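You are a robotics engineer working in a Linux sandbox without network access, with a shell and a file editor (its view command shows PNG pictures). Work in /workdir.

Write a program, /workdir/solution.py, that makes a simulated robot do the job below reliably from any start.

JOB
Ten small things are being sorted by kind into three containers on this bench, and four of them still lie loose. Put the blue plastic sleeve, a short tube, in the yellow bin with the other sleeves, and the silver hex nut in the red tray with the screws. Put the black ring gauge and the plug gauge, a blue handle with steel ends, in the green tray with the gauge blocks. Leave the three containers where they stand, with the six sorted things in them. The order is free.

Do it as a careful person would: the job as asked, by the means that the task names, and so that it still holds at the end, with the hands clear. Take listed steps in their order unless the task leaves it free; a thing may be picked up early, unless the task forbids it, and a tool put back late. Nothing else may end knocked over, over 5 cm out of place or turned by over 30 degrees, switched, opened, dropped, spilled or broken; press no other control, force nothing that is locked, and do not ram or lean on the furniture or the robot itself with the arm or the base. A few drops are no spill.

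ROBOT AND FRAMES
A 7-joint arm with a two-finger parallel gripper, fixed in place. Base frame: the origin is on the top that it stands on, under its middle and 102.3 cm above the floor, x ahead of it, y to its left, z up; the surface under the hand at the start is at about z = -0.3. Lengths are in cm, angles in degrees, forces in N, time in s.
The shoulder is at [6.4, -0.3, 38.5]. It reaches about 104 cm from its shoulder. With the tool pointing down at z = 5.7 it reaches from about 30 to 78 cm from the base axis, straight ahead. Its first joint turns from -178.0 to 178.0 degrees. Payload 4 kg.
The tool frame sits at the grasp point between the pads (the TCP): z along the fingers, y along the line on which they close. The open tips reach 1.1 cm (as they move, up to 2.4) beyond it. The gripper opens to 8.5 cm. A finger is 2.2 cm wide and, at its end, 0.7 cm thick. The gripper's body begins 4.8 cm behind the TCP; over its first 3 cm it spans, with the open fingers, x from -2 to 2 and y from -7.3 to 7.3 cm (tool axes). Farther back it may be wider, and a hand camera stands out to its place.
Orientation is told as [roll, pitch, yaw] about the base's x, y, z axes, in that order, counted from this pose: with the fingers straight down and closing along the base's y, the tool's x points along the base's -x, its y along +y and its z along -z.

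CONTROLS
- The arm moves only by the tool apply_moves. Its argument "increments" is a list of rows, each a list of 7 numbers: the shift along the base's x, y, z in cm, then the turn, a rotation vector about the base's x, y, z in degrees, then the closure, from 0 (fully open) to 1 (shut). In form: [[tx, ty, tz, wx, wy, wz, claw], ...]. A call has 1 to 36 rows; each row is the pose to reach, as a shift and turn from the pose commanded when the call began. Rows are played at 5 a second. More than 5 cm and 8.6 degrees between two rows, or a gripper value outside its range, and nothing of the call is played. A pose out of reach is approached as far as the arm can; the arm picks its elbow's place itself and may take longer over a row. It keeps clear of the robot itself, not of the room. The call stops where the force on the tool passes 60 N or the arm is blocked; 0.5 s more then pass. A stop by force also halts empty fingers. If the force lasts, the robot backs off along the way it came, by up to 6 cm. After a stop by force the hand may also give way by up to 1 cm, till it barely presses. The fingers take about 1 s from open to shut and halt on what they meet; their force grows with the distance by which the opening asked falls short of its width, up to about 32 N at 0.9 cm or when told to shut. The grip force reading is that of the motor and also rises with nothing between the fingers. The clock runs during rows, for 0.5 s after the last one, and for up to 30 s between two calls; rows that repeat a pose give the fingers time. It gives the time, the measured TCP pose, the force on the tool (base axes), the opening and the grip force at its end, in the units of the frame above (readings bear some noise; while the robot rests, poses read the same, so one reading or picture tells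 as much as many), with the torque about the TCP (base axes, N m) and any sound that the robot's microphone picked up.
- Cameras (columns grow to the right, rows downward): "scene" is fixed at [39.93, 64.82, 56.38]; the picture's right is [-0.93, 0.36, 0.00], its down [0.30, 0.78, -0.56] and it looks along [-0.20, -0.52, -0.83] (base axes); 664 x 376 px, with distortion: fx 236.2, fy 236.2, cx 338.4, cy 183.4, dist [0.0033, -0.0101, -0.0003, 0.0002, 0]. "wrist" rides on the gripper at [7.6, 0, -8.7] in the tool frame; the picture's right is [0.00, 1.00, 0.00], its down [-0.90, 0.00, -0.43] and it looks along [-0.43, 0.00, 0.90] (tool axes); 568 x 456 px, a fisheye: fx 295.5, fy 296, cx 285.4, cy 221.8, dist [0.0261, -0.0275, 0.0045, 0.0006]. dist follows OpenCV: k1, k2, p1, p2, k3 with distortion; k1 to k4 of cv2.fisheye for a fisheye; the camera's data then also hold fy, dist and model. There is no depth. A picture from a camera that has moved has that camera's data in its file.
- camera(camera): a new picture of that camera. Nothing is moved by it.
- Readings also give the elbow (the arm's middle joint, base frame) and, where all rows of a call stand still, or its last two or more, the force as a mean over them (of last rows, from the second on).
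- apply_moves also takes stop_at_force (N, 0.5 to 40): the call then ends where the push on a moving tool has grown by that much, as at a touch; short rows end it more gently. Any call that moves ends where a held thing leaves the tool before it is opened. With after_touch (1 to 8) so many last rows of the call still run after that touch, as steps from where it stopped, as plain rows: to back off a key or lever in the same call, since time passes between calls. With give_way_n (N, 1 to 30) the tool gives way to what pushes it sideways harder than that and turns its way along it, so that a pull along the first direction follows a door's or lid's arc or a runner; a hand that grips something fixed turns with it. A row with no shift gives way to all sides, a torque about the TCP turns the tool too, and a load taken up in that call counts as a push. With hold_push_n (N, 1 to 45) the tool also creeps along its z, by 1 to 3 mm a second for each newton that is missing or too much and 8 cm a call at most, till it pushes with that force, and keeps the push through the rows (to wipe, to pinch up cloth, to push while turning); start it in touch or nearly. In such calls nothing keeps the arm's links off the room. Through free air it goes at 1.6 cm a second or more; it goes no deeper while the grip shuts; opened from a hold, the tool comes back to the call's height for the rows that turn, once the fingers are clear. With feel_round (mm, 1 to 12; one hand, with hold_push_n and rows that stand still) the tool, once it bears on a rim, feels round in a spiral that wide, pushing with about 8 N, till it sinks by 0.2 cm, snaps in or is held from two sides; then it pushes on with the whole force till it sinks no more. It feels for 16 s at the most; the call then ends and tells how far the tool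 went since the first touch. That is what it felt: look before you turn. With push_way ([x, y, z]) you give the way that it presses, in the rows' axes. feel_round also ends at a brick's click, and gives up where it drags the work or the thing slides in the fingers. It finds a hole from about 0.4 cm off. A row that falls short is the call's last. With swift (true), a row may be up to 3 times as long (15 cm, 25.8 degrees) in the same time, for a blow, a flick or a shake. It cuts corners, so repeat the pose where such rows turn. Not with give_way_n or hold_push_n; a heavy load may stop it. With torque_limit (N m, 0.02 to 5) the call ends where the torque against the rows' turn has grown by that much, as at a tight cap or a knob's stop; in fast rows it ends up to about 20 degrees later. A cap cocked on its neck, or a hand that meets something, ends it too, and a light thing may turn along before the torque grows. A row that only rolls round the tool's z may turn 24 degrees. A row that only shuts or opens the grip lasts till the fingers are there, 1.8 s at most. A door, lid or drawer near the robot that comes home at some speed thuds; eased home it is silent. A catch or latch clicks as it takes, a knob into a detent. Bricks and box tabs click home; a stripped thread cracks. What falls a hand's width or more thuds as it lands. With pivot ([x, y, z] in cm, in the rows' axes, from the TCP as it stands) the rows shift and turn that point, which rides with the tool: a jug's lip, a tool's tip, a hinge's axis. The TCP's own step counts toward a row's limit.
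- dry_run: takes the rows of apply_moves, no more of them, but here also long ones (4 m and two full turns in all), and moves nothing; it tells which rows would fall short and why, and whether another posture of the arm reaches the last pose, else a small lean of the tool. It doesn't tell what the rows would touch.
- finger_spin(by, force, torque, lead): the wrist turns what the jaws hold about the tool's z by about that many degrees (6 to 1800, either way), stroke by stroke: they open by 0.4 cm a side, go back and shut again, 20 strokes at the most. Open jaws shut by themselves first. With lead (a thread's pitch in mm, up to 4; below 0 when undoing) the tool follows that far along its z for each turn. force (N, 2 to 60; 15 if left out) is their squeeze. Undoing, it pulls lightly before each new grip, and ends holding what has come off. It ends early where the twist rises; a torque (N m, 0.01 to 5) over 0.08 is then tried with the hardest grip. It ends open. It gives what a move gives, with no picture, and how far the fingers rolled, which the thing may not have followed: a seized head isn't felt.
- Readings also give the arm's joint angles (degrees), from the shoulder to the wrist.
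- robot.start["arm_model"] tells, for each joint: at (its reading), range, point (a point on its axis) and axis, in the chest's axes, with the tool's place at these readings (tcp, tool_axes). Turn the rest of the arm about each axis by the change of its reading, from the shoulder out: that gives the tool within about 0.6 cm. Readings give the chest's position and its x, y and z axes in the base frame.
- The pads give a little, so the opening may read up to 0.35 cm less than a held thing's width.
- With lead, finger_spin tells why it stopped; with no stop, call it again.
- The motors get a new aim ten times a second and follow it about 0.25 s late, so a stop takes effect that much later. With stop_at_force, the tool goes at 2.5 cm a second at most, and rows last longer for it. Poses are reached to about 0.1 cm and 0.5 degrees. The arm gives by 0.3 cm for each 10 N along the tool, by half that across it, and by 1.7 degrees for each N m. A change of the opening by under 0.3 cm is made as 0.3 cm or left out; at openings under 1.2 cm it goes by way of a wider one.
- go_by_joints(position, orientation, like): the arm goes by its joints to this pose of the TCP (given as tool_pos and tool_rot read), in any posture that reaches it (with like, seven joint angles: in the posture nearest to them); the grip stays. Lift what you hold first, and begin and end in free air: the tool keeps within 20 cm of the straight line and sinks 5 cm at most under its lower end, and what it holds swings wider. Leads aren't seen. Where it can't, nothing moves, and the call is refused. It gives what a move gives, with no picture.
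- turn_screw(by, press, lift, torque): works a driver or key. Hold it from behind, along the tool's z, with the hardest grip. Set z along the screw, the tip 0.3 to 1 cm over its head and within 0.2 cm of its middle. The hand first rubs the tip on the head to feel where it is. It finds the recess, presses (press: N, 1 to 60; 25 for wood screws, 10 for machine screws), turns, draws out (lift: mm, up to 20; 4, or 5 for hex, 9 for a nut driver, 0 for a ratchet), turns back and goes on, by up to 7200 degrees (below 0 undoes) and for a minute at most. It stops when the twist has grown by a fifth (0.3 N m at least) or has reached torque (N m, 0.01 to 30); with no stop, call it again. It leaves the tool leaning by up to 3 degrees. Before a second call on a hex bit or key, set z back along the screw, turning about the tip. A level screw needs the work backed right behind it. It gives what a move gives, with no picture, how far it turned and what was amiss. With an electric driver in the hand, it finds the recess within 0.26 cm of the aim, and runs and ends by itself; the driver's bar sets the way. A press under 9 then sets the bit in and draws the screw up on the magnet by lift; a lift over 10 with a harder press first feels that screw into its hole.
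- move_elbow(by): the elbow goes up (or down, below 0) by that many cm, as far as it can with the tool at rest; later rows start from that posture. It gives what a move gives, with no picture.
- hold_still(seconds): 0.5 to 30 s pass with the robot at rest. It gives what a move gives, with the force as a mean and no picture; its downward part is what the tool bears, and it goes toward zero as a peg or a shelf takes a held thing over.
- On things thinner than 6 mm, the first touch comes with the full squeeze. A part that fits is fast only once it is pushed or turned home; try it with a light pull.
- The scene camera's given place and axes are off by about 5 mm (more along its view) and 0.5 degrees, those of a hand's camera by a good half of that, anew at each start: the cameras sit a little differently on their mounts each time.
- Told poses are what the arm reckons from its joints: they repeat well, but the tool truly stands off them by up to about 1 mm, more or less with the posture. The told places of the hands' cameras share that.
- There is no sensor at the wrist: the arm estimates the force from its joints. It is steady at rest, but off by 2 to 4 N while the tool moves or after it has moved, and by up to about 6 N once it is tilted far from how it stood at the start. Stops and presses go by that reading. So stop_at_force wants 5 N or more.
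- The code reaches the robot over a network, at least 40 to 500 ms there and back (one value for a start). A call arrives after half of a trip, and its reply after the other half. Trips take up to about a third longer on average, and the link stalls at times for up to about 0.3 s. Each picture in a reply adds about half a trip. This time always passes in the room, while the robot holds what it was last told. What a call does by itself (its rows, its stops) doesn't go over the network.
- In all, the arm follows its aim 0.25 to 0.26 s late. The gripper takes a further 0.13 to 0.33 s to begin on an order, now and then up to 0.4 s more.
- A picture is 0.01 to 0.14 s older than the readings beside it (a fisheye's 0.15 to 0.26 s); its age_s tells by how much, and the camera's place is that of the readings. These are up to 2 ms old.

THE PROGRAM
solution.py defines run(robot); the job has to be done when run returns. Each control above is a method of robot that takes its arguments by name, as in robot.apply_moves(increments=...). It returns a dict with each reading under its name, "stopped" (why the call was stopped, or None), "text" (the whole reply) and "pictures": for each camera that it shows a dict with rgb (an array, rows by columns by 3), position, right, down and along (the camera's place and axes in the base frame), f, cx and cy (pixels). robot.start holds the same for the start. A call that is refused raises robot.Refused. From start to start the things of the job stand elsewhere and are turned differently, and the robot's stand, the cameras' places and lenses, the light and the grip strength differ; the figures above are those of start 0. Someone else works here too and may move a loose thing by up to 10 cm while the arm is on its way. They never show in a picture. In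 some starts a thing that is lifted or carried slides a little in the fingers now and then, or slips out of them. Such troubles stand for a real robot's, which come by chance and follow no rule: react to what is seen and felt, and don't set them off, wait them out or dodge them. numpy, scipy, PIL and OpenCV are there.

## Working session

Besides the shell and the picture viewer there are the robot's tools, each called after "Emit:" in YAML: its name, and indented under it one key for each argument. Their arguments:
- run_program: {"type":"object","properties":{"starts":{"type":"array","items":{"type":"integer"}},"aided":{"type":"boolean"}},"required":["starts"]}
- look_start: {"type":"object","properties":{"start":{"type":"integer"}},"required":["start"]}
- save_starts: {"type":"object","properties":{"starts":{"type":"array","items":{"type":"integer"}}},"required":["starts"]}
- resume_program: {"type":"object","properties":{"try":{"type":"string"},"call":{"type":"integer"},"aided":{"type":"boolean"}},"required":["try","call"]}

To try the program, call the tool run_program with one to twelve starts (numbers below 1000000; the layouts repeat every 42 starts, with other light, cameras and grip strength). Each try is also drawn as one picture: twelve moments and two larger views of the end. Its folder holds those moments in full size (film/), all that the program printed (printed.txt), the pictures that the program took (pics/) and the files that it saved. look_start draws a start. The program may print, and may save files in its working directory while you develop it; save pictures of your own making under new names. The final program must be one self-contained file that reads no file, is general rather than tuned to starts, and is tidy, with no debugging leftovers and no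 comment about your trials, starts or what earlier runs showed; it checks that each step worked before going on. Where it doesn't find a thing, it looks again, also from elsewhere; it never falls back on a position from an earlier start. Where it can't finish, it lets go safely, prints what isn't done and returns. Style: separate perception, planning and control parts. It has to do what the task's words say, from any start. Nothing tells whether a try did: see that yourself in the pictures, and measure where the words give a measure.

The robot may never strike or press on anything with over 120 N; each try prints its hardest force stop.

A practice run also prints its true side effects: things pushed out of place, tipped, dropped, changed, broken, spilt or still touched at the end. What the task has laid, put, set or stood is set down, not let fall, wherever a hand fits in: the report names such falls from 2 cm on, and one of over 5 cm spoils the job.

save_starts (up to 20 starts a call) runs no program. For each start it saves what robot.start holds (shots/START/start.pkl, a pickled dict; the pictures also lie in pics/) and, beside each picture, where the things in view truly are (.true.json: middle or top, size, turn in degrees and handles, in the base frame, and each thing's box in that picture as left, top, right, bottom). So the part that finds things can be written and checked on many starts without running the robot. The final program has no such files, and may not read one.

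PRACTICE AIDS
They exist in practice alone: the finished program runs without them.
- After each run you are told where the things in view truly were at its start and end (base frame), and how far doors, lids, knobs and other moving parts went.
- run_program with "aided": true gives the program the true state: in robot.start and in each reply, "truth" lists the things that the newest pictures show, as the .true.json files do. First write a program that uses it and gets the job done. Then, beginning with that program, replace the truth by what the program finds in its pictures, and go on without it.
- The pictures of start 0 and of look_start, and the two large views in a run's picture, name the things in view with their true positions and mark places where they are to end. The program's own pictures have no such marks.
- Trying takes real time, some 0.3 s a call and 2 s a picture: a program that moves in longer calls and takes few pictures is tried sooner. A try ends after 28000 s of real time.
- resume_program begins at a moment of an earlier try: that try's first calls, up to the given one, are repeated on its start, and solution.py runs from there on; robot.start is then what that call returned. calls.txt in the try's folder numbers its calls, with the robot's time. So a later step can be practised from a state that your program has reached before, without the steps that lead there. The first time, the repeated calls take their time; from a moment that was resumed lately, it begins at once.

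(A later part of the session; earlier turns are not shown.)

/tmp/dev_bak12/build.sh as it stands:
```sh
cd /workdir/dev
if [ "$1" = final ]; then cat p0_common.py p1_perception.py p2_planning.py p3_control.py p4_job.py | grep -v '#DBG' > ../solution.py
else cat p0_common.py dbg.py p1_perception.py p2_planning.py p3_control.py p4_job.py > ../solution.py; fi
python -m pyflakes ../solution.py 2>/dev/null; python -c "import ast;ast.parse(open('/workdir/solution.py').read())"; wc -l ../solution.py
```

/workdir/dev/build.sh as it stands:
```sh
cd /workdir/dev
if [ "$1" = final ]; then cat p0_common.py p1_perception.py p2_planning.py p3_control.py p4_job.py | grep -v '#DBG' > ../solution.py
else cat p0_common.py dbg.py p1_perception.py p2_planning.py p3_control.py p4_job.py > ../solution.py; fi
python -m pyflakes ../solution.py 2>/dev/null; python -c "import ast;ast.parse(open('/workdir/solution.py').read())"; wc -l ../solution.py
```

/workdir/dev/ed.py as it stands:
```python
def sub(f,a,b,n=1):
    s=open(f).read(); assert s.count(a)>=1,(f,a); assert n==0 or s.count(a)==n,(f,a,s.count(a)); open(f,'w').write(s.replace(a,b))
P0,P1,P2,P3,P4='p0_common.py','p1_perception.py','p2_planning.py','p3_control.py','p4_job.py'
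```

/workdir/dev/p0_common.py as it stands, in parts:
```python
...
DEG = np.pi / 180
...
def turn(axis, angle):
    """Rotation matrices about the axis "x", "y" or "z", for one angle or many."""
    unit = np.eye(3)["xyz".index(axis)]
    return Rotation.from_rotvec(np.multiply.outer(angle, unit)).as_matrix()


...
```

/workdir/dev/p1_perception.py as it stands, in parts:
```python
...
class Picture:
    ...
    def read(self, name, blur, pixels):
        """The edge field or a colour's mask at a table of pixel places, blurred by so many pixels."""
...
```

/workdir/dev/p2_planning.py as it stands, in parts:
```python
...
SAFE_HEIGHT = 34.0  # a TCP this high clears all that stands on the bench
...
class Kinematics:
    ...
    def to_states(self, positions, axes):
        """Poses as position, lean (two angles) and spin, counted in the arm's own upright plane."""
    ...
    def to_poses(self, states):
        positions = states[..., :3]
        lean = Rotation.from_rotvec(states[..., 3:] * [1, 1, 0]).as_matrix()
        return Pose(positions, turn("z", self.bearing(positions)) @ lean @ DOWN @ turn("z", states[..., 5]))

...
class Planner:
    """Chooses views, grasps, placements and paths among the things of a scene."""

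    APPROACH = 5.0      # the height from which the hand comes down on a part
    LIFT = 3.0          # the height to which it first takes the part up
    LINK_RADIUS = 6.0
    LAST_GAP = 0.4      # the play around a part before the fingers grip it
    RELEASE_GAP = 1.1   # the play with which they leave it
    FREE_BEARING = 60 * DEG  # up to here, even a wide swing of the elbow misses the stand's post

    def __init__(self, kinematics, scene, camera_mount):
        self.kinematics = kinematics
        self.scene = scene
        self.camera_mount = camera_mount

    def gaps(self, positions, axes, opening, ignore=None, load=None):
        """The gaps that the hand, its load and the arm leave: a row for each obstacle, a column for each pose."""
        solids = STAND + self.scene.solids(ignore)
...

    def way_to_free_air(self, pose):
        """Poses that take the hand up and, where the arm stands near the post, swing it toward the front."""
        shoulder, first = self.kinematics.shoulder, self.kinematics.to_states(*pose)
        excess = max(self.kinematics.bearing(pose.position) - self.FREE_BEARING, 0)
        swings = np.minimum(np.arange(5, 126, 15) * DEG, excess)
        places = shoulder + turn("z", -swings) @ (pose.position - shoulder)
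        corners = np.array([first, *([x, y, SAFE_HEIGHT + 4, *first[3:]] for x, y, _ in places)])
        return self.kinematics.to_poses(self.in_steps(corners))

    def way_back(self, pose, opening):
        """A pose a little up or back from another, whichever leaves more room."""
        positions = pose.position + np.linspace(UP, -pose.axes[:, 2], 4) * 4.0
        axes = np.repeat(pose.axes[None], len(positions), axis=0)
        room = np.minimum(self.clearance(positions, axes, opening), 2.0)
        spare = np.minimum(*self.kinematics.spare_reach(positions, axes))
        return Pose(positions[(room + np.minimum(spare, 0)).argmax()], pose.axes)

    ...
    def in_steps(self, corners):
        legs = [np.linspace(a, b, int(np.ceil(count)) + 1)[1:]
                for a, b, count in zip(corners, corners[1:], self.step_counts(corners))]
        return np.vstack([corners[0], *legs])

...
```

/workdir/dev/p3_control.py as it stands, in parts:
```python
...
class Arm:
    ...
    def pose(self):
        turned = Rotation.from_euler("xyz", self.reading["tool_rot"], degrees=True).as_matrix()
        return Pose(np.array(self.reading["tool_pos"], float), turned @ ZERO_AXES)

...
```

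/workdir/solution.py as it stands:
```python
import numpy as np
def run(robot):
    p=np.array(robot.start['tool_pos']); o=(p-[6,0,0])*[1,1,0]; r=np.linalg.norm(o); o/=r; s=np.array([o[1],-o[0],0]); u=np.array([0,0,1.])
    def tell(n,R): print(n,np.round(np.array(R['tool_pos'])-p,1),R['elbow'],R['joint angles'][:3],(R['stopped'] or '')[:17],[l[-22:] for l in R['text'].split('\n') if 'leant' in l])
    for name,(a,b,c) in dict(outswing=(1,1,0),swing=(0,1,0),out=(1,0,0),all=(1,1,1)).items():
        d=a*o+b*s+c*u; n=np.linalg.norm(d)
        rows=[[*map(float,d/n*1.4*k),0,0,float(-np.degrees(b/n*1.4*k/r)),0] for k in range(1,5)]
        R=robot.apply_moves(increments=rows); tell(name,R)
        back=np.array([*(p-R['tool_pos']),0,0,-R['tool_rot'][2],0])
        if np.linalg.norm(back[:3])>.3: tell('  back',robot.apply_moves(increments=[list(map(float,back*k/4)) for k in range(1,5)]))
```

```bash
cd /workdir/dev && python - <<'E'
from ed import *
s=open(P2).read()
a=s.index("    def way_to_free_air(self, pose):"); b=s.index("    def way_back(self, pose, opening):")
new='''    def way_to_free_air(self, pose):
        """Poses that take the hand up, outward and away from the stand's post.

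        Beside the post the arm stretches as it rises, as a plain lift would press the elbow against the post's head.
        """
        first, shoulder = self.kinematics.to_states(*pose), self.kinematics.shoulder
        bearing, radius = self.kinematics.bearing(pose.position), np.linalg.norm((pose.position - shoulder)[:2])
        excess = max(bearing - self.FREE_BEARING, 0)
        bearings = bearing - np.minimum(np.arange(5, 126, 15) * DEG, excess)
        radii = np.full(len(bearings), self.FREE_RADIUS)
        radii[0] = np.interp(excess, [0, 20 * DEG], [radius, self.FREE_RADIUS])
        places = shoulder + turn("z", bearings)[:, :, 0] * radii[:, None]
        corners = np.array([first, *([x, y, SAFE_HEIGHT + 4, *first[3:]] for x, y, _ in places)])
        return self.kinematics.to_poses(self.in_steps(corners))

'''
open(P2,'w').write(s[:a]+new+s[b:])
sub(P2,'''    FREE_BEARING = 60 * DEG  # up to here, even a wide swing of the elbow misses the stand's post
''','''    # With the hand this far out and no farther to the left, even a wide swing of the elbow misses the stand's post.
    FREE_RADIUS, FREE_BEARING = 55.0, 60 * DEG
''')
E
sh build.sh
```

```text
1972 ../solution.py
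```

Emit:
run_program:
  starts: [8419,12913,12829,12868]
  aided: true

```text
start 8419: the program ran to its end; ended at 268 s after 141 calls; force stops 0; side effects: none; picture: runs/031_start8419/film.png
truly, at the start (base frame, cm): protective sleeve middle [7.5, 26.9, 1.7], turned 143.0 degrees; yellow parts bin top [24.7, 61.1, -0.5], turned -126.0 degrees; hex nut middle [4.6, 40.2, -0.2], turned -60.0 degrees; reject tray top [45.6, 39.6, -0.4], turned -136.0 degrees; ring gauge middle [33.9, 80.8, 0.1], turned 159.0 degrees; pass tray top [49.7, 75.6, -0.4], turned -136.0 degrees; plug gauge middle [39.2, 90.6, 0.0], turned -51.0 degrees; spray bottle trigger middle [-1.2, 50.0, 21.6], turned to -0.0 degrees (shut 0.0, open 20.0); spray bottle middle [-3.8, 47.5, 12.6], turned -136.0 degrees; oil can middle [-26.4, 18.8, 8.4], turned -106.0 degrees
truly, at the end (base frame, cm): protective sleeve middle [25.5, 60.8, 2.1], turned -173.0 degrees; yellow parts bin top [24.7, 61.1, -0.5], turned -126.0 degrees; hex nut middle [44.0, 38.3, 0.3], turned -21.0 degrees; reject tray top [45.6, 39.6, -0.4], turned -136.0 degrees; ring gauge middle [50.9, 75.7, 0.6], turned 100.0 degrees; pass tray top [49.7, 75.6, -0.4], turned -136.0 degrees; plug gauge middle [46.4, 71.5, 0.5], turned -81.0 degrees; reject tray middle [45.6, 39.6, 0.3], turned -136.0 degrees; cap screw middle [52.0, 40.9, 1.8], turned -136.0 degrees; cap screw middle [46.2, 46.3, 0.5], turned -136.0 degrees; protective sleeve middle [30.4, 57.0, 2.1], turned -136.0 degrees; parts bin middle [24.7, 61.1, 3.3], turned -126.0 degrees
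truly, parts that move: spray bottle trigger turns from 0 (shut) to 20 (open) degrees: -0 at the start, -0 to -0 on the way, -0 at the end
The sleeve: the move was stopped: stopped in row 7: the held thing left the tool; the commanded pose is now the measured one.
The plug gauge: it didn't come up with the hand.

start 12913: the program ran to its end; ended at 315 s after 154 calls; force stops 0; side effects: none; picture: runs/031_start12913/film.png
truly, at the start (base frame, cm): protective sleeve middle [7.5, 26.9, 2.2], turned 143.0 degrees; yellow parts bin top [24.7, 61.1, 0.0], turned -126.0 degrees; hex nut middle [4.6, 40.2, 0.3], turned -60.0 degrees; reject tray top [45.6, 39.6, 0.1], turned -136.0 degrees; ring gauge middle [33.9, 80.8, 0.6], turned 159.0 degrees; pass tray top [49.7, 75.6, 0.1], turned -136.0 degrees; plug gauge middle [39.2, 90.6, 0.5], turned -51.0 degrees; spray bottle trigger middle [-1.2, 50.0, 22.1], turned to -0.0 degrees (shut 0.0, open 20.0); spray bottle middle [-3.8, 47.5, 13.1], turned -136.0 degrees
truly, at the end (base frame, cm): protective sleeve middle [24.2, 60.6, 2.6], turned 94.0 degrees; yellow parts bin top [24.7, 61.1, 0.0], turned -126.0 degrees; hex nut middle [42.9, 36.8, 0.8], turned -48.0 degrees; reject tray top [45.6, 39.6, 0.1], turned -136.0 degrees; ring gauge middle [48.9, 77.8, 1.1], turned 119.0 degrees; pass tray top [49.7, 75.6, 0.1], turned -136.0 degrees; plug gauge middle [47.3, 71.7, 1.0], turned -165.0 degrees; reject tray middle [45.6, 39.6, 0.8], turned -136.0 degrees; cap screw middle [52.0, 40.9, 2.3], turned -136.0 degrees; cap screw middle [46.2, 46.3, 1.1], turned -136.0 degrees; protective sleeve middle [30.4, 57.0, 2.6], turned -136.0 degrees; parts bin middle [24.7, 61.1, 3.8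], turned -126.0 degrees
truly, parts that move: spray bottle trigger turns from 0 (shut) to 20 (open) degrees: -0 at the start, -0 to -0 on the way, -0 at the end
The hex nut: it no longer lies where it was seen.
The plug gauge: the fingers shut to 0.8 cm, not to its width.
The ring gauge: the move was stopped: stopped in row 5: the held thing left the tool; the commanded pose is now the measured one.

start 12829: the program ran to its end; ended at 291 s after 139 calls; force stops 0; side effects: none; picture: runs/031_start12829/film.png
truly, at the start (base frame, cm): protective sleeve middle [7.5, 26.9, 1.7], turned 143.0 degrees; yellow parts bin top [24.7, 61.1, -0.6], turned -126.0 degrees; hex nut middle [4.6, 40.2, -0.2], turned -60.0 degrees; reject tray top [45.6, 39.6, -0.5], turned -136.0 degrees; ring gauge middle [33.9, 80.8, 0.0], turned 159.0 degrees; pass tray top [49.7, 75.6, -0.5], turned -136.0 degrees; plug gauge middle [39.2, 90.6, 0.0], turned -51.0 degrees; spray bottle trigger middle [-1.2, 50.0, 21.5], turned to -0.0 degrees (shut 0.0, open 20.0); spray bottle middle [-3.8, 47.5, 12.5], turned -136.0 degrees; oil can middle [-26.4, 18.8, 8.3], turned -106.0 degrees
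truly, at the end (base frame, cm): protective sleeve middle [25.6, 60.6, 2.1], turned 67.0 degrees; yellow parts bin top [24.7, 61.1, -0.6], turned -126.0 degrees; hex nut middle [44.0, 38.2, 0.3], turned -30.0 degrees; reject tray top [45.6, 39.6, -0.5], turned -136.0 degrees; ring gauge middle [49.7, 78.6, 0.5], turned -161.0 degrees; pass tray top [49.7, 75.6, -0.5], turned -136.0 degrees; plug gauge middle [47.7, 72.6, 0.5], turned -162.0 degrees; reject tray middle [45.6, 39.6, 0.2], turned -136.0 degrees; cap screw middle [52.0, 40.9, 1.7], turned -136.0 degrees; cap screw middle [46.2, 46.3, 0.5], turned -136.0 degrees; protective sleeve middle [30.4, 57.0, 2.1], turned -136.0 degrees; parts bin middle [24.7, 61.1, 3.3], turned -126.0 degrees
truly, parts that move: spray bottle trigger turns from 0 (shut) to 20 (open) degrees: -0 at the start, -0 to -0 on the way, -0 at the end
The sleeve: it didn't come up with the hand.
The sleeve: the move was stopped: stopped in row 6: the held thing left the tool; the commanded pose is now the measured one.
The plug gauge: the fingers shut to 0.9 cm, not to its width.
The plug gauge: the move was stopped: stopped in row 6: the held thing left the tool; the commanded pose is now the measured one.

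start 12868: the program ran to its end; ended at 225 s after 110 calls; force stops 0; side effects: none; picture: runs/031_start12868/film.png
truly, at the start (base frame, cm): protective sleeve middle [29.5, 17.7, 2.5], turned 36.0 degrees; yellow parts bin top [25.7, 53.1, 0.2], turned -126.0 degrees; hex nut middle [17.4, 21.2, 0.6], turned 147.0 degrees; reject tray top [46.4, 31.4, 0.3], turned -136.0 degrees; ring gauge middle [26.1, 74.2, 0.8], turned 10.0 degrees; pass tray top [50.9, 67.4, 0.3], turned -136.0 degrees; plug gauge middle [42.7, 87.1, 0.8], turned 68.0 degrees; spray bottle trigger middle [-0.2, 42.3, 22.4], turned to -0.0 degrees (shut 0.0, open 20.0); protective sleeve middle [31.4, 49.0, 2.9], turned -136.0 degrees; parts bin middle [25.7, 53.1, 4.1], turned -126.0 degrees; spray bottle middle [-2.9, 39.8, 13.3], turned -136.0 degrees; protective sleeve middle [20.1, 57.3, 2.9], turned -136.0 degrees; cap screw middle [47.1, 38.1, 1.3], turned -136.0 degrees; reject tray middle [46.4, 31.4, 1.0], turned -136.0 degrees; cap screw middle [52.8, 32.7, 2.5], turned -136.0 degrees
truly, at the end (base frame, cm): protective sleeve middle [26.8, 52.5, 2.9], turned 96.0 degrees; yellow parts bin top [25.7, 53.1, 0.2], turned -126.0 degrees; hex nut middle [44.9, 29.8, 1.1], turned 104.0 degrees; reject tray top [46.4, 31.4, 0.3], turned -136.0 degrees; ring gauge middle [51.1, 69.9, 1.3], turned 20.0 degrees; pass tray top [50.9, 67.4, 0.3], turned -136.0 degrees; plug gauge middle [48.5, 64.5, 1.3], turned -2.0 degrees; reject tray middle [46.4, 31.4, 1.0], turned -136.0 degrees; cap screw middle [52.8, 32.7, 2.5], turned -136.0 degrees; cap screw middle [47.1, 38.1, 1.3], turned -136.0 degrees; protective sleeve middle [31.4, 49.0, 2.9], turned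 -136.0 degrees; parts bin middle [25.7, 53.1, 4.1], turned -126.0 degrees
truly, parts that move: spray bottle trigger turns from 0 (shut) to 20 (open) degrees: -0 at the start, -0 to -0 on the way, -0 at the end
The hex nut: it no longer lies where it was seen.
```

```bash
cd /workdir/dev && for s in 8419 12913 12829 12868; do echo == $s; f=../runs/031_start$s/dbg.txt; grep -E "mv" $f | head -2 | sed -E 's/err .* ff [0-9]*//' | cut -c1-150; grep -E "leant|blocked|FAILED|INSPECT" $f | cut -c1-200; done; echo; grep -E "FAILED|PLAN|LOOK hex|ERR hex" ../runs/028_start12829/dbg.txt | cut -c1-130 | head -20
```

```text
== 8419
   mv t=5.8 n=25 [33.5, 47.59, 38.01]  [54, 35, -12, 63, 7, 82, 61]  
   mv t=8.8 n=12 [33.5, 47.63, 38.0]  [60, 35, 1, 63, -1, 82, 5]  
FAILED sleeve the move was stopped: stopped in row 7: the held thing left the tool; the commanded pose is now the measured one
FAILED plug gauge it didn't come up with the hand
INSPECT []
== 12913
   mv t=4.8 n=20 [33.54, 47.6, 38.01]  [61, 34, 3, 63, -2, 82, 75]  
   mv t=7.9 n=12 [33.52, 47.59, 37.99]  [70, 35, 20, 64, -11, 83, 7]  
FAILED hex nut it no longer lies where it was seen
FAILED plug gauge the fingers shut to 0.8 cm, not to its width
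FAILED ring gauge the move was stopped: stopped in row 5: the held thing left the tool; the commanded pose is now the measured one
INSPECT []
== 12829
   mv t=5.7 n=24 [33.52, 47.64, 38.04]  [54, 35, -11, 63, 6, 83, 63]  
   mv t=8.8 n=12 [33.48, 47.67, 38.0]  [62, 35, 4, 63, -2, 83, 6]  
FAILED sleeve it didn't come up with the hand
FAILED sleeve the move was stopped: stopped in row 6: the held thing left the tool; the commanded pose is now the measured one
FAILED plug gauge the fingers shut to 0.9 cm, not to its width
FAILED plug gauge the move was stopped: stopped in row 6: the held thing left the tool; the commanded pose is now the measured one
INSPECT []
== 12868
   mv t=2.9 n=10 [33.43, 47.66, 37.98]  [58, 35, -4, 63, 2, 82, 116]  
   mv t=6.0 n=12 [33.48, 47.61, 38.0]  [70, 35, 21, 64, -12, 83, 10]  
FAILED hex nut it no longer lies where it was seen
INSPECT []

PLAN sleeve [60.0, 15.0, 0.0, 0.0, 0.0, 6.2, 0.2]  place 3.17 [25.5 60.6 -0.6]
LOOK hex nut [ 4.5 40.1 -1. ] True 0.82
ERR hex nut [-0.09  0.04 -0.07] 0 False 0 perch 0
PLAN hex nut [10.0, 15.0, 0.0, 0.0, 0.0, 5.4, 0.3]  place 0.04 [44.  38.2 -0.5]
ERR hex nut [ 0.13  0.   -0.07] 0 False 0 perch 0
FAILED hex nut the fingers shut to 1.6 cm, not to its width
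LOOK hex nut [ 5.1 40.2 -1. ] True 0.0
LOOK hex nut [-1.4 42.  -1. ] True 0.9
ERR hex nut [-0.18 -0.13 -0.07] 0 False 0 perch 0
PLAN hex nut [320.0, 15.0, -10.0, 0.0, 0.0, 5.4, 6.3]  place 0.03 [44.8 38.9 -0.5]
FAILED hex nut there is no clear way for the hand
LOOK hex nut [-1.6 42.  -1. ] True 0.86
ERR hex nut [-0.12 -0.07 -0.07] 3 False 0 perch 0
PLAN hex nut [320.0, 15.0, -10.0, 0.0, 0.0, 5.4, 7.3]  place 0.03 [44.8 38.9 -0.5]
ERR hex nut [ 0.13 -0.09 -0.07] 3 False 0 perch 0
LOOK hex nut [44.8 38.9 -0.5] True 0.0
ERR hex nut [-0.02  0.04 -0.07] 1 False 0 perch 0
PLAN plug gauge [0.0, -45.0, -30.0, -28.0, 0.0, 5.9, 6.9] DRAG place 7.61 [39.1 89.1 -1. ]
FAILED plug gauge the fingers shut to 0.8 cm, not to its width
PLAN plug gauge [0.0, -60.0, -10.0, -21.0, -1.0, 5.4, 6.0]  place 5.01 [48.3 74.3 -0.5]
```

```bash
cd /workdir/dev && sh build.sh final && cp /workdir/solution.py good_032.py && grep -nE "dbg|log\(" /workdir/solution.py; awk 'length>120' /workdir/solution.py | wc -l; wc -l /workdir/solution.py; cat /workdir/solution.py | sed -n 1,420p
```

```text
1900 ../solution.py
0
1900 /workdir/solution.py
"""Sorts four loose parts into the containers that hold their kind.

Lengths are in cm and angles in radians, in the robot's base frame, unless a
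name says otherwise. The file's parts are geometry, the models of the robot and
of the things, perception, planning, control and the job itself.
"""
import contextlib
import functools
import heapq
import itertools
from collections import namedtuple
from dataclasses import dataclass, field, replace

import cv2
import numpy as np
from scipy import ndimage
from scipy.spatial import ConvexHull
from scipy.spatial.transform import Rotation

# =============================================================================
# Geometry
# =============================================================================

DEG = np.pi / 180
UP = np.array([0.0, 0.0, 1.0])

Pose = namedtuple("Pose", "position axes")
# An upright block with rounded corners; all obstacles are made of these.
Solid = namedtuple("Solid", "x y yaw half_x half_y rounding bottom top")


def turn(axis, angle):
    """Rotation matrices about the axis "x", "y" or "z", for one angle or many."""
    unit = np.eye(3)["xyz".index(axis)]
    return Rotation.from_rotvec(np.multiply.outer(angle, unit)).as_matrix()


def angle_between(axes, others):
    """The angle of the turn that takes one set of axes to another."""
    return np.arccos(np.clip((np.sum(axes * others, axis=(-2, -1)) - 1) / 2, -1, 1))


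def wrap(angle, period=2 * np.pi):
    return (angle + period / 2) % period - period / 2


def combinations(*values):
    """All combinations of the given values, as one flat array for each."""
    return [column.ravel() for column in np.meshgrid(*values, indexing="ij")]


def place_points(points, positions, axes):
    """Tool-frame points at many poses: poses by points by 3."""
    return positions[:, None] + points[:, :3] @ axes.transpose(0, 2, 1)


def distances_to_each(solids, points):
    """Yields the points' distances to each solid in turn; below 0 within it."""
    x, y, z = (np.ascontiguousarray(points[..., k], np.float32) for k in range(3))
    for solid in solids:
        solid = Solid(*map(float, solid))
        cos, sin = float(np.cos(solid.yaw)), float(np.sin(solid.yaw))
        dx, dy = x - solid.x, y - solid.y
        along = np.abs(cos * dx + sin * dy) - (solid.half_x - solid.rounding)
        across = np.abs(cos * dy - sin * dx) - (solid.half_y - solid.rounding)
        level = corner_distance(along, across) - solid.rounding
        yield corner_distance(level, np.maximum(z - solid.top, solid.bottom - z))


def distance_to_solids(solids, points):
    return functools.reduce(np.minimum, distances_to_each(solids, points), np.full(points.shape[:-1], 99, np.float32))


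def corner_distance(a, b):
    """The signed distance to a square corner, from those to its two faces."""
    return np.sqrt(np.maximum(a, 0) ** 2 + np.maximum(b, 0) ** 2) + np.minimum(np.maximum(a, b), 0)


# =============================================================================
# The robot's shape
# =============================================================================

FULL_OPENING = 8.5
PAD_HALF_WIDTH, PAD_THICKNESS, PAD_LENGTH = 1.1, 0.7, 3.7
# The robot's own stand: its plate, its foot, the arm's column and the post.
STAND = [Solid(1.0, 4.2, 0, 10.7, 17.5, 0, 6.5, 10.2), Solid(0, 0, 0, 11.0, 11.0, 11.0, -2.0, 7.0),
         Solid(6.0, 0, 0, 5.0, 5.0, 5.0, 10.0, 30.0), Solid(6.0, 0, 0, 7.0, 7.0, 7.0, 28.0, 44.0),
         Solid(-6.5, 17.0, 0, 4.0, 4.0, 4.0, 10.0, 120.0)]


def tip_reach(opening):
    """How far the finger tips reach beyond the TCP; they swing forward as they shut."""
    return np.sqrt(5.75 ** 2 - (opening / 2 - 0.55) ** 2) - 3.3


def tip_drop(axes, opening):
    """How far the lowest corner of the finger tips lies below the TCP."""
    slope = axes[..., 2, :]
    return (np.abs(slope[..., 0]) * PAD_HALF_WIDTH - slope[..., 2] * tip_reach(opening)
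            + np.abs(slope[..., 1]) * (opening / 2 + PAD_THICKNESS))


def finger_spheres(opening):
    """The ends of the fingers, as rows of x, y, z and radius in the tool frame."""
    side, tip = opening / 2, tip_reach(opening)
    one = [(x, side + 0.35, tip - back, 0.38) for x in (-0.8, 0, 0.8) for back in (0.3, 1.0)]
    one += [(x, side + 0.65, tip - back, 0.7) for x in (-0.5, 0.5) for back in (1.7, 2.7)]
    return np.vstack([one, np.multiply(one, [1, -1, 1, 1])])


def body_spheres(opening):
    """The rest of the hand: linkage, palm, wrist and cameras."""
    side, tip = opening / 2, tip_reach(opening)
    knuckle = np.array([side + 2.2, tip - 4.9])
    crank = np.array([5.2 + 0.1 * opening, -6.9 - 0.27 * opening])
    one = [(0, side + 1.3, tip - 3.4, 1.2), (0, 2.0, -8.7, 2.8), (6.0, 3.0, -15.3, 2.2)]
    one += [(0, *(knuckle + share * (crank - knuckle)), 1.5) for share in (0, 0.33, 0.67, 1)]
    one += [(x, side + 0.9, tip - 4.7, 1.0) for x in (-1.2, 1.2)]
    one += [(x, side / 2 + 1.1, tip / 2 - 6.4, 1.1) for x in (-1.1, 1.1)]
    middle = [(8.3, 0, -10.2, 2.5), (6.0, 0, -15.3, 2.2)]
    middle += [(0, 0, z, 4.2) for z in np.arange(-11.5, -26, -2.5)]
    return np.vstack([one, np.multiply(one, [1, -1, 1, 1]), middle])


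def hand_spheres(opening):
    return np.vstack([body_spheres(opening), finger_spheres(opening)])


# =============================================================================
# The things of the job
# =============================================================================

# "bevel" is the length and the height of what is cut off the top at a container's front end.
ContainerKind = namedtuple("ContainerKind", "colour length width height wall floor bevel contents_height")
CONTAINERS = {
    "yellow bin": ContainerKind("yellow", 23.0, 14.0, 8.5, 0.5, 0.4, (5.2, 3.9), 5.4),
    "red tray": ContainerKind("red", 20.0, 16.0, 2.4, 0.6, 0.5, (0.0, 0.0), 4.5),
    "green tray": ContainerKind("green", 24.0, 16.0, 2.4, 0.6, 0.5, (0.0, 0.0), 1.5),
}

# Each part is a prism: "length" runs along its axis, and "sides" is 0 where it is round.
PartKind = namedtuple("PartKind", "home colour diameter length bore sides")
PARTS = {
    "sleeve": PartKind("yellow bin", "blue", 3.8, 5.3, 3.0, 0),
    "hex nut": PartKind("red tray", "grey", 3.05, 1.5, 1.7, 6),
    "plug gauge": PartKind("green tray", "blue", 2.2, 12.4, 0.0, 6),
    "ring gauge": PartKind("green tray", "grey", 5.9, 2.0, 2.6, 0),
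}
PLUG_HANDLE_LENGTH = 7.0
PLUG_END_DIAMETER = 1.4

# The spray bottle on the bench: the room it takes, and its yellow body as heights and half widths.
BOTTLE = Solid(0, 0, 0, 6.1, 3.2, 2.5, -1.0, 27.5)
BOTTLE_BODY = [(0.3, 5.2, 2.8), (11.5, 5.2, 2.7), (19.0, 1.5, 1.4)]


@dataclass
class Container:
    name: str
    foot: np.ndarray  # the middle of its underside
    yaw: float        # the heading of its length
    load: list = field(default_factory=list)  # solids for what is in it, in its own frame

    @property
    def kind(self):
        return CONTAINERS[self.name]

    @property
    def floor_z(self):
        return self.foot[2] + self.kind.floor

    @property
    def contents(self):
        solids = []
        for solid in self.load:
            x, y, z = self.to_base([solid.x, solid.y, 0])
            yaw = self.yaw + solid.yaw
            solids.append(solid._replace(x=x, y=y, yaw=yaw, bottom=z + solid.bottom, top=z + solid.top))
        return solids

    def to_base(self, local):
        return self.foot + np.asarray(local, float) @ turn("z", self.yaw).T

    def wall_distances(self, points):
        """How far points lie within the end walls and within the side walls, seen from above."""
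        kind, local = self.kind, (points - self.foot) @ turn("z", self.yaw)
        return np.array([kind.length, kind.width]) / 2 - kind.wall - np.abs(local[..., :2])

    def depth_inside(self, points):
        return self.wall_distances(points).min(axis=-1)

    def wall_heading(self, point):
        return self.yaw + np.pi / 2 * (self.wall_distances(point).argmin() == 0)

    def note_taken(self, point):
        x, y, z = (point - self.foot) @ turn("z", self.yaw)
        self.load.append(Solid(x, y, 0, 1.0, 1.0, 1.0, z, z + self.kind.contents_height))

    def block(self):
        x, y, z = self.foot
        return Solid(x, y, self.yaw, self.kind.length / 2, self.kind.width / 2, 0, z, z + self.kind.height)

    def walls(self):
        kind = self.kind
        a, b, t = kind.length / 2, kind.width / 2, kind.wall / 2
        walls = [(a - t, 0, t, b), (t - a, 0, t, b), (0, b - t, a, t), (0, t - b, a, t)]
        return [Solid(*self.to_base([x, y, 0])[:2], self.yaw, half_x, half_y, 0,
                      self.foot[2], self.foot[2] + kind.height) for x, y, half_x, half_y in walls]

    def solids(self):
        return self.walls() + self.contents


@dataclass
class Part:
    name: str
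    foot: np.ndarray  # the point under its middle on what it rests on
    yaw: float        # lying: the heading of its axis; upright: that of a corner
    lying: bool       # whether its axis is level
    perch: float = 0  # how far a tray's rim, on which it leans, holds its foot up
    rim: float = 0    # the heading of that rim

    @property
    def kind(self):
        return PARTS[self.name]

    @property
    def height(self):
        if not self.lying:
            return self.kind.length
        return self.kind.diameter * (np.cos(30 * DEG) if self.kind.sides else 1)

    @property
    def radius(self):
        return self.kind.diameter / 2

    @property
    def slack(self):
        """How far its spheres may stand out beyond it; the plug gauge's ends differ in length."""
        return 1.7 if self.name == "plug gauge" else 0.7

    @property
    def middle(self):
        return self.foot + UP * self.height / 2

    def solids(self):
        x, y, z = self.foot
        radius, half, top = self.radius, self.kind.length / 2, z + self.height
        if not self.lying:
            return [Solid(x, y, 0, radius, radius, radius, z, top)]
        if self.name != "plug gauge":
            return [Solid(x, y, self.yaw, half, radius, 0, z, top)]
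        end = PLUG_END_DIAMETER / 2
        return [Solid(x, y, self.yaw, PLUG_HANDLE_LENGTH / 2, radius, 0, z, top),
                Solid(x, y, self.yaw, half, end, 0, z, self.middle[2] + end)]

    def spheres(self):
        """Spheres that fill the part, as rows of x, y, z and radius."""
        radius = min(self.radius, self.height / 2 + 0.15)
        if self.lying:
            half = max(self.kind.length / 2 - radius / 2, 0)
            offsets = np.outer(np.linspace(-half, half, 9), turn("z", self.yaw)[:, 0])
        elif self.height > 2 * self.radius:
            offsets = np.outer([-1, 0, 1], UP * (self.height / 2 - 0.8 * radius))
        else:
            offsets = turn("z", np.arange(12) * 30 * DEG)[:, :, 0] * (self.radius - 0.85 * radius)
        return np.column_stack([self.middle + offsets, np.full(len(offsets), radius)])


# =============================================================================
# Perception
# =============================================================================

WORK_RADIUS = 120.0
AROUND = np.array([[1, 0, 0], [-1, 0, 0], [0, 1, 0], [0, -1, 0]])


def colour_masks(rgb):
    """Which pixels have each of the colours that the things of the job have."""
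    hue, saturation, value = cv2.split(cv2.cvtColor(cv2.GaussianBlur(rgb, (0, 0), 0.7), cv2.COLOR_RGB2HSV))
    chroma = saturation * value

    def hues(middle, spread):
        return np.abs(wrap(hue - middle, 360)) < spread

    vivid = {"yellow": hues(47, 13) & (saturation + 1.6 * chroma > 1.05),
             "red": hues(0, 17) & (saturation > 0.2) & (chroma > 0.1),
             "green": hues(135, 45) & (saturation > 0.2) & (chroma > 0.06),
             "blue": hues(218, 20) & (saturation > 0.22) & (chroma > 0.09)}
    # In the yellow light within the bin, the sides of a blue thing look dark and colourless.
    warm = vivid["yellow"] | vivid["red"]
    shaded = ndimage.binary_fill_holes(warm | vivid["blue"]) & ~warm & (value < 0.55)
    vivid["blue"] = ndimage.binary_propagation(vivid["blue"], mask=vivid["blue"] | shaded)
    masks = {name: ndimage.binary_fill_holes(mask) for name, mask in vivid.items()}
    return {**masks, "grey": (saturation < 0.25) | (value < 0.22)}


def glare_mask(rgb):
    """The wide, blown-out patches where the bench mirrors a lamp; parts lose their colour there."""
    return ndimage.binary_opening(cv2.GaussianBlur(rgb, (0, 0), 1.0).min(axis=2) > 0.88, np.ones((7, 7)))


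def edge_field(lab, blur):
    """Edges as vectors: their angle is twice the gradient's, their length from 0 (none) to 1 (stark)."""
    smooth = cv2.GaussianBlur(lab, (0, 0), blur)
    dx, dy = (cv2.Scharr(smooth, -1, *order, scale=np.hypot(blur, 1.0) / 32) for order in ((1, 0), (0, 1)))
    doubled = np.dstack([(dx * dx - dy * dy).sum(axis=2), (2 * dx * dy).sum(axis=2)])
    slope = np.sqrt(np.linalg.norm(doubled, axis=2, keepdims=True)) + 1e-6
    return doubled / (slope * (slope + 4.0))


def sample(image, pixels):
    """An image's values at a table of pixel places; 0 outside it."""
    return cv2.remap(np.asarray(image, np.float32), np.asarray(pixels, np.float32), None, cv2.INTER_LINEAR)


def sight_blocked(camera, points, solids, margin):
    """Whether solids stand between a camera and points."""
    blocked = np.zeros(points.shape[:-1], bool)
    for share in np.linspace(0.1, 0.95, 20) ** 2:
        blocked |= distance_to_solids(solids, points + share * (camera - points)) < margin
    return blocked


def level_grid(middle, half_x, half_y, step):
    """Points in rows (y) and columns (x) on the level plane through a middle point."""
    x, y = np.meshgrid(np.arange(-half_x, half_x + step / 2, step), np.arange(-half_y, half_y + step / 2, step))
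    return middle + np.dstack([x, y, np.zeros_like(x)])


def blobs_as_solids(mask, grid, least_cells, margin, bottom, top):
    """A rounded block around each blob of a mask over a level grid."""
    labels, count = ndimage.label(ndimage.binary_dilation(mask, iterations=2))
    solids = []
    for label in range(1, count + 1):
        points = grid[mask & (labels == label)]
        if len(points) >= least_cells:
            (x, y), size, angle = cv2.minAreaRect(np.float32(points[:, :2]))
            half_x, half_y = np.array(size) / 2 + margin
            solids.append(Solid(x, y, angle * DEG, half_x, half_y, min(0.7 * min(half_x, half_y), 2.5), bottom, top))
    return solids


class Picture:
    """A camera's picture, with its geometry, its colours and edges, and what the robot hides in it."""

    def __init__(self, data, robot_spheres):
        self.position = np.array(data["position"], float)
        self.axes = np.column_stack([data["right"], data["down"], data["along"]])
        self.focal = np.array([data["f"], data["fy"]], np.float32)
        self.centre = np.array([data["cx"], data["cy"]], np.float32)
        self.distortion = [float(value) for value in data["dist"]]
        self.from_hand = data["model"] == "fisheye"
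        rgb = np.asarray(data["rgb"], np.float32) / 255
        self.lab = cv2.cvtColor(rgb, cv2.COLOR_RGB2Lab)
        self.colours = colour_masks(rgb)
        self.glare = glare_mask(rgb)
        self.size = rgb.shape[1::-1]
        self.sparse_rays = self.rays(np.dstack(np.meshgrid(*(np.arange(1.5, side, 4) for side in self.size))))
        self.usable = self.unhidden(robot_spheres)
        self.layers = {}

    def project(self, points):
        x, y, z = np.moveaxis(np.float32((points - self.position) @ self.axes), -1, 0)
        if self.from_hand:
            aside = np.hypot(x, y) + 1e-6
            angle = np.minimum(np.arctan2(aside, z), 1.5)
            scale = angle * np.polyval(np.float32([*self.distortion[::-1], 1]), angle ** 2) / aside
            return np.stack([x * scale, y * scale], axis=-1) * self.focal + self.centre
        k1, k2, p1, p2, k3 = self.distortion
        depth = np.maximum(z, np.hypot(x, y) / 2.2 + 1e-6)
        x, y = x / depth, y / depth
        square = x * x + y * y
        scale = 1 + square * (k1 + square * (k2 + square * k3)) + 2 * (p1 * y + p2 * x)
        return np.stack([x * scale + p2 * square, y * scale + p1 * square], axis=-1) * self.focal + self.centre

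    def rays(self, pixels):
        undistort = cv2.fisheye.undistortPoints if self.from_hand else cv2.undistortPoints
        flat = np.float64((pixels - self.centre) / self.focal).reshape(-1, 1, 2)
        flat = undistort(flat, np.eye(3), np.array(self.distortion))[:, 0]
        rays = np.column_stack([flat, np.ones(len(flat))]) @ self.axes.T
        return (rays / np.linalg.norm(rays, axis=1, keepdims=True)).reshape(*pixels.shape[:-1], 3)

    def at_height(self, rays, z):
        """Where rays come down to a height; far away for those that don't."""
        return self.position + rays * (z - self.position[2]) / np.minimum(rays[..., 2:], -0.02)

    def pixel_size(self, points):
        return np.linalg.norm(points - self.position, axis=-1) / self.focal[0]

    def slant(self, point):
        """How far from straight down the camera looks at a point."""
        offset = self.position - point
        return np.arctan2(np.linalg.norm(offset[:2]), offset[2])

    def unhidden(self, spheres):
        """A mask of the pixels within the lens's circle that see past the robot."""
        offsets = spheres[:, :3] - self.position
        grazing = np.sum(offsets ** 2, axis=1) - (1.2 * spheres[:, 3] + 0.25) ** 2
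        apart = grazing > 16.0  # the others stand for the camera's own housing
        hidden = (self.sparse_rays @ offsets[apart].T > np.sqrt(grazing[apart])).any(axis=2)
        hidden |= self.sparse_rays @ self.axes[:, 2] < np.cos(62 * DEG)
        return cv2.resize(np.float32(~hidden), self.size) * self.clear_of(STAND, 0.8)

    def clear_of(self, solids, margin):
        """A mask of the pixels that see past some solids."""
        blocked = sight_blocked(self.position, self.at_height(self.sparse_rays, -1.0), solids, margin)
        return cv2.resize(np.float32(~blocked), self.size)

    def shows(self, points, mask=True):
        """Whether points fall within a mask, or the whole picture, and aren't behind the robot."""
        columns, rows = np.moveaxis(self.project(points), -1, 0)
        return ndimage.map_coordinates(self.usable * mask, [rows, columns], order=0) > 0.5

    def read(self, name, blur, pixels):
        """The edge field or a colour's mask at a table of pixel places, blurred by so many pixels."""
        scale = min(1.4 / blur, 1.0)
        if (name, blur) not in self.layers:
            image = cv2.resize(self.lab if name == "edges" else np.float32(self.colours[name]), None,
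                               fx=scale, fy=scale, interpolation=cv2.INTER_AREA)
```

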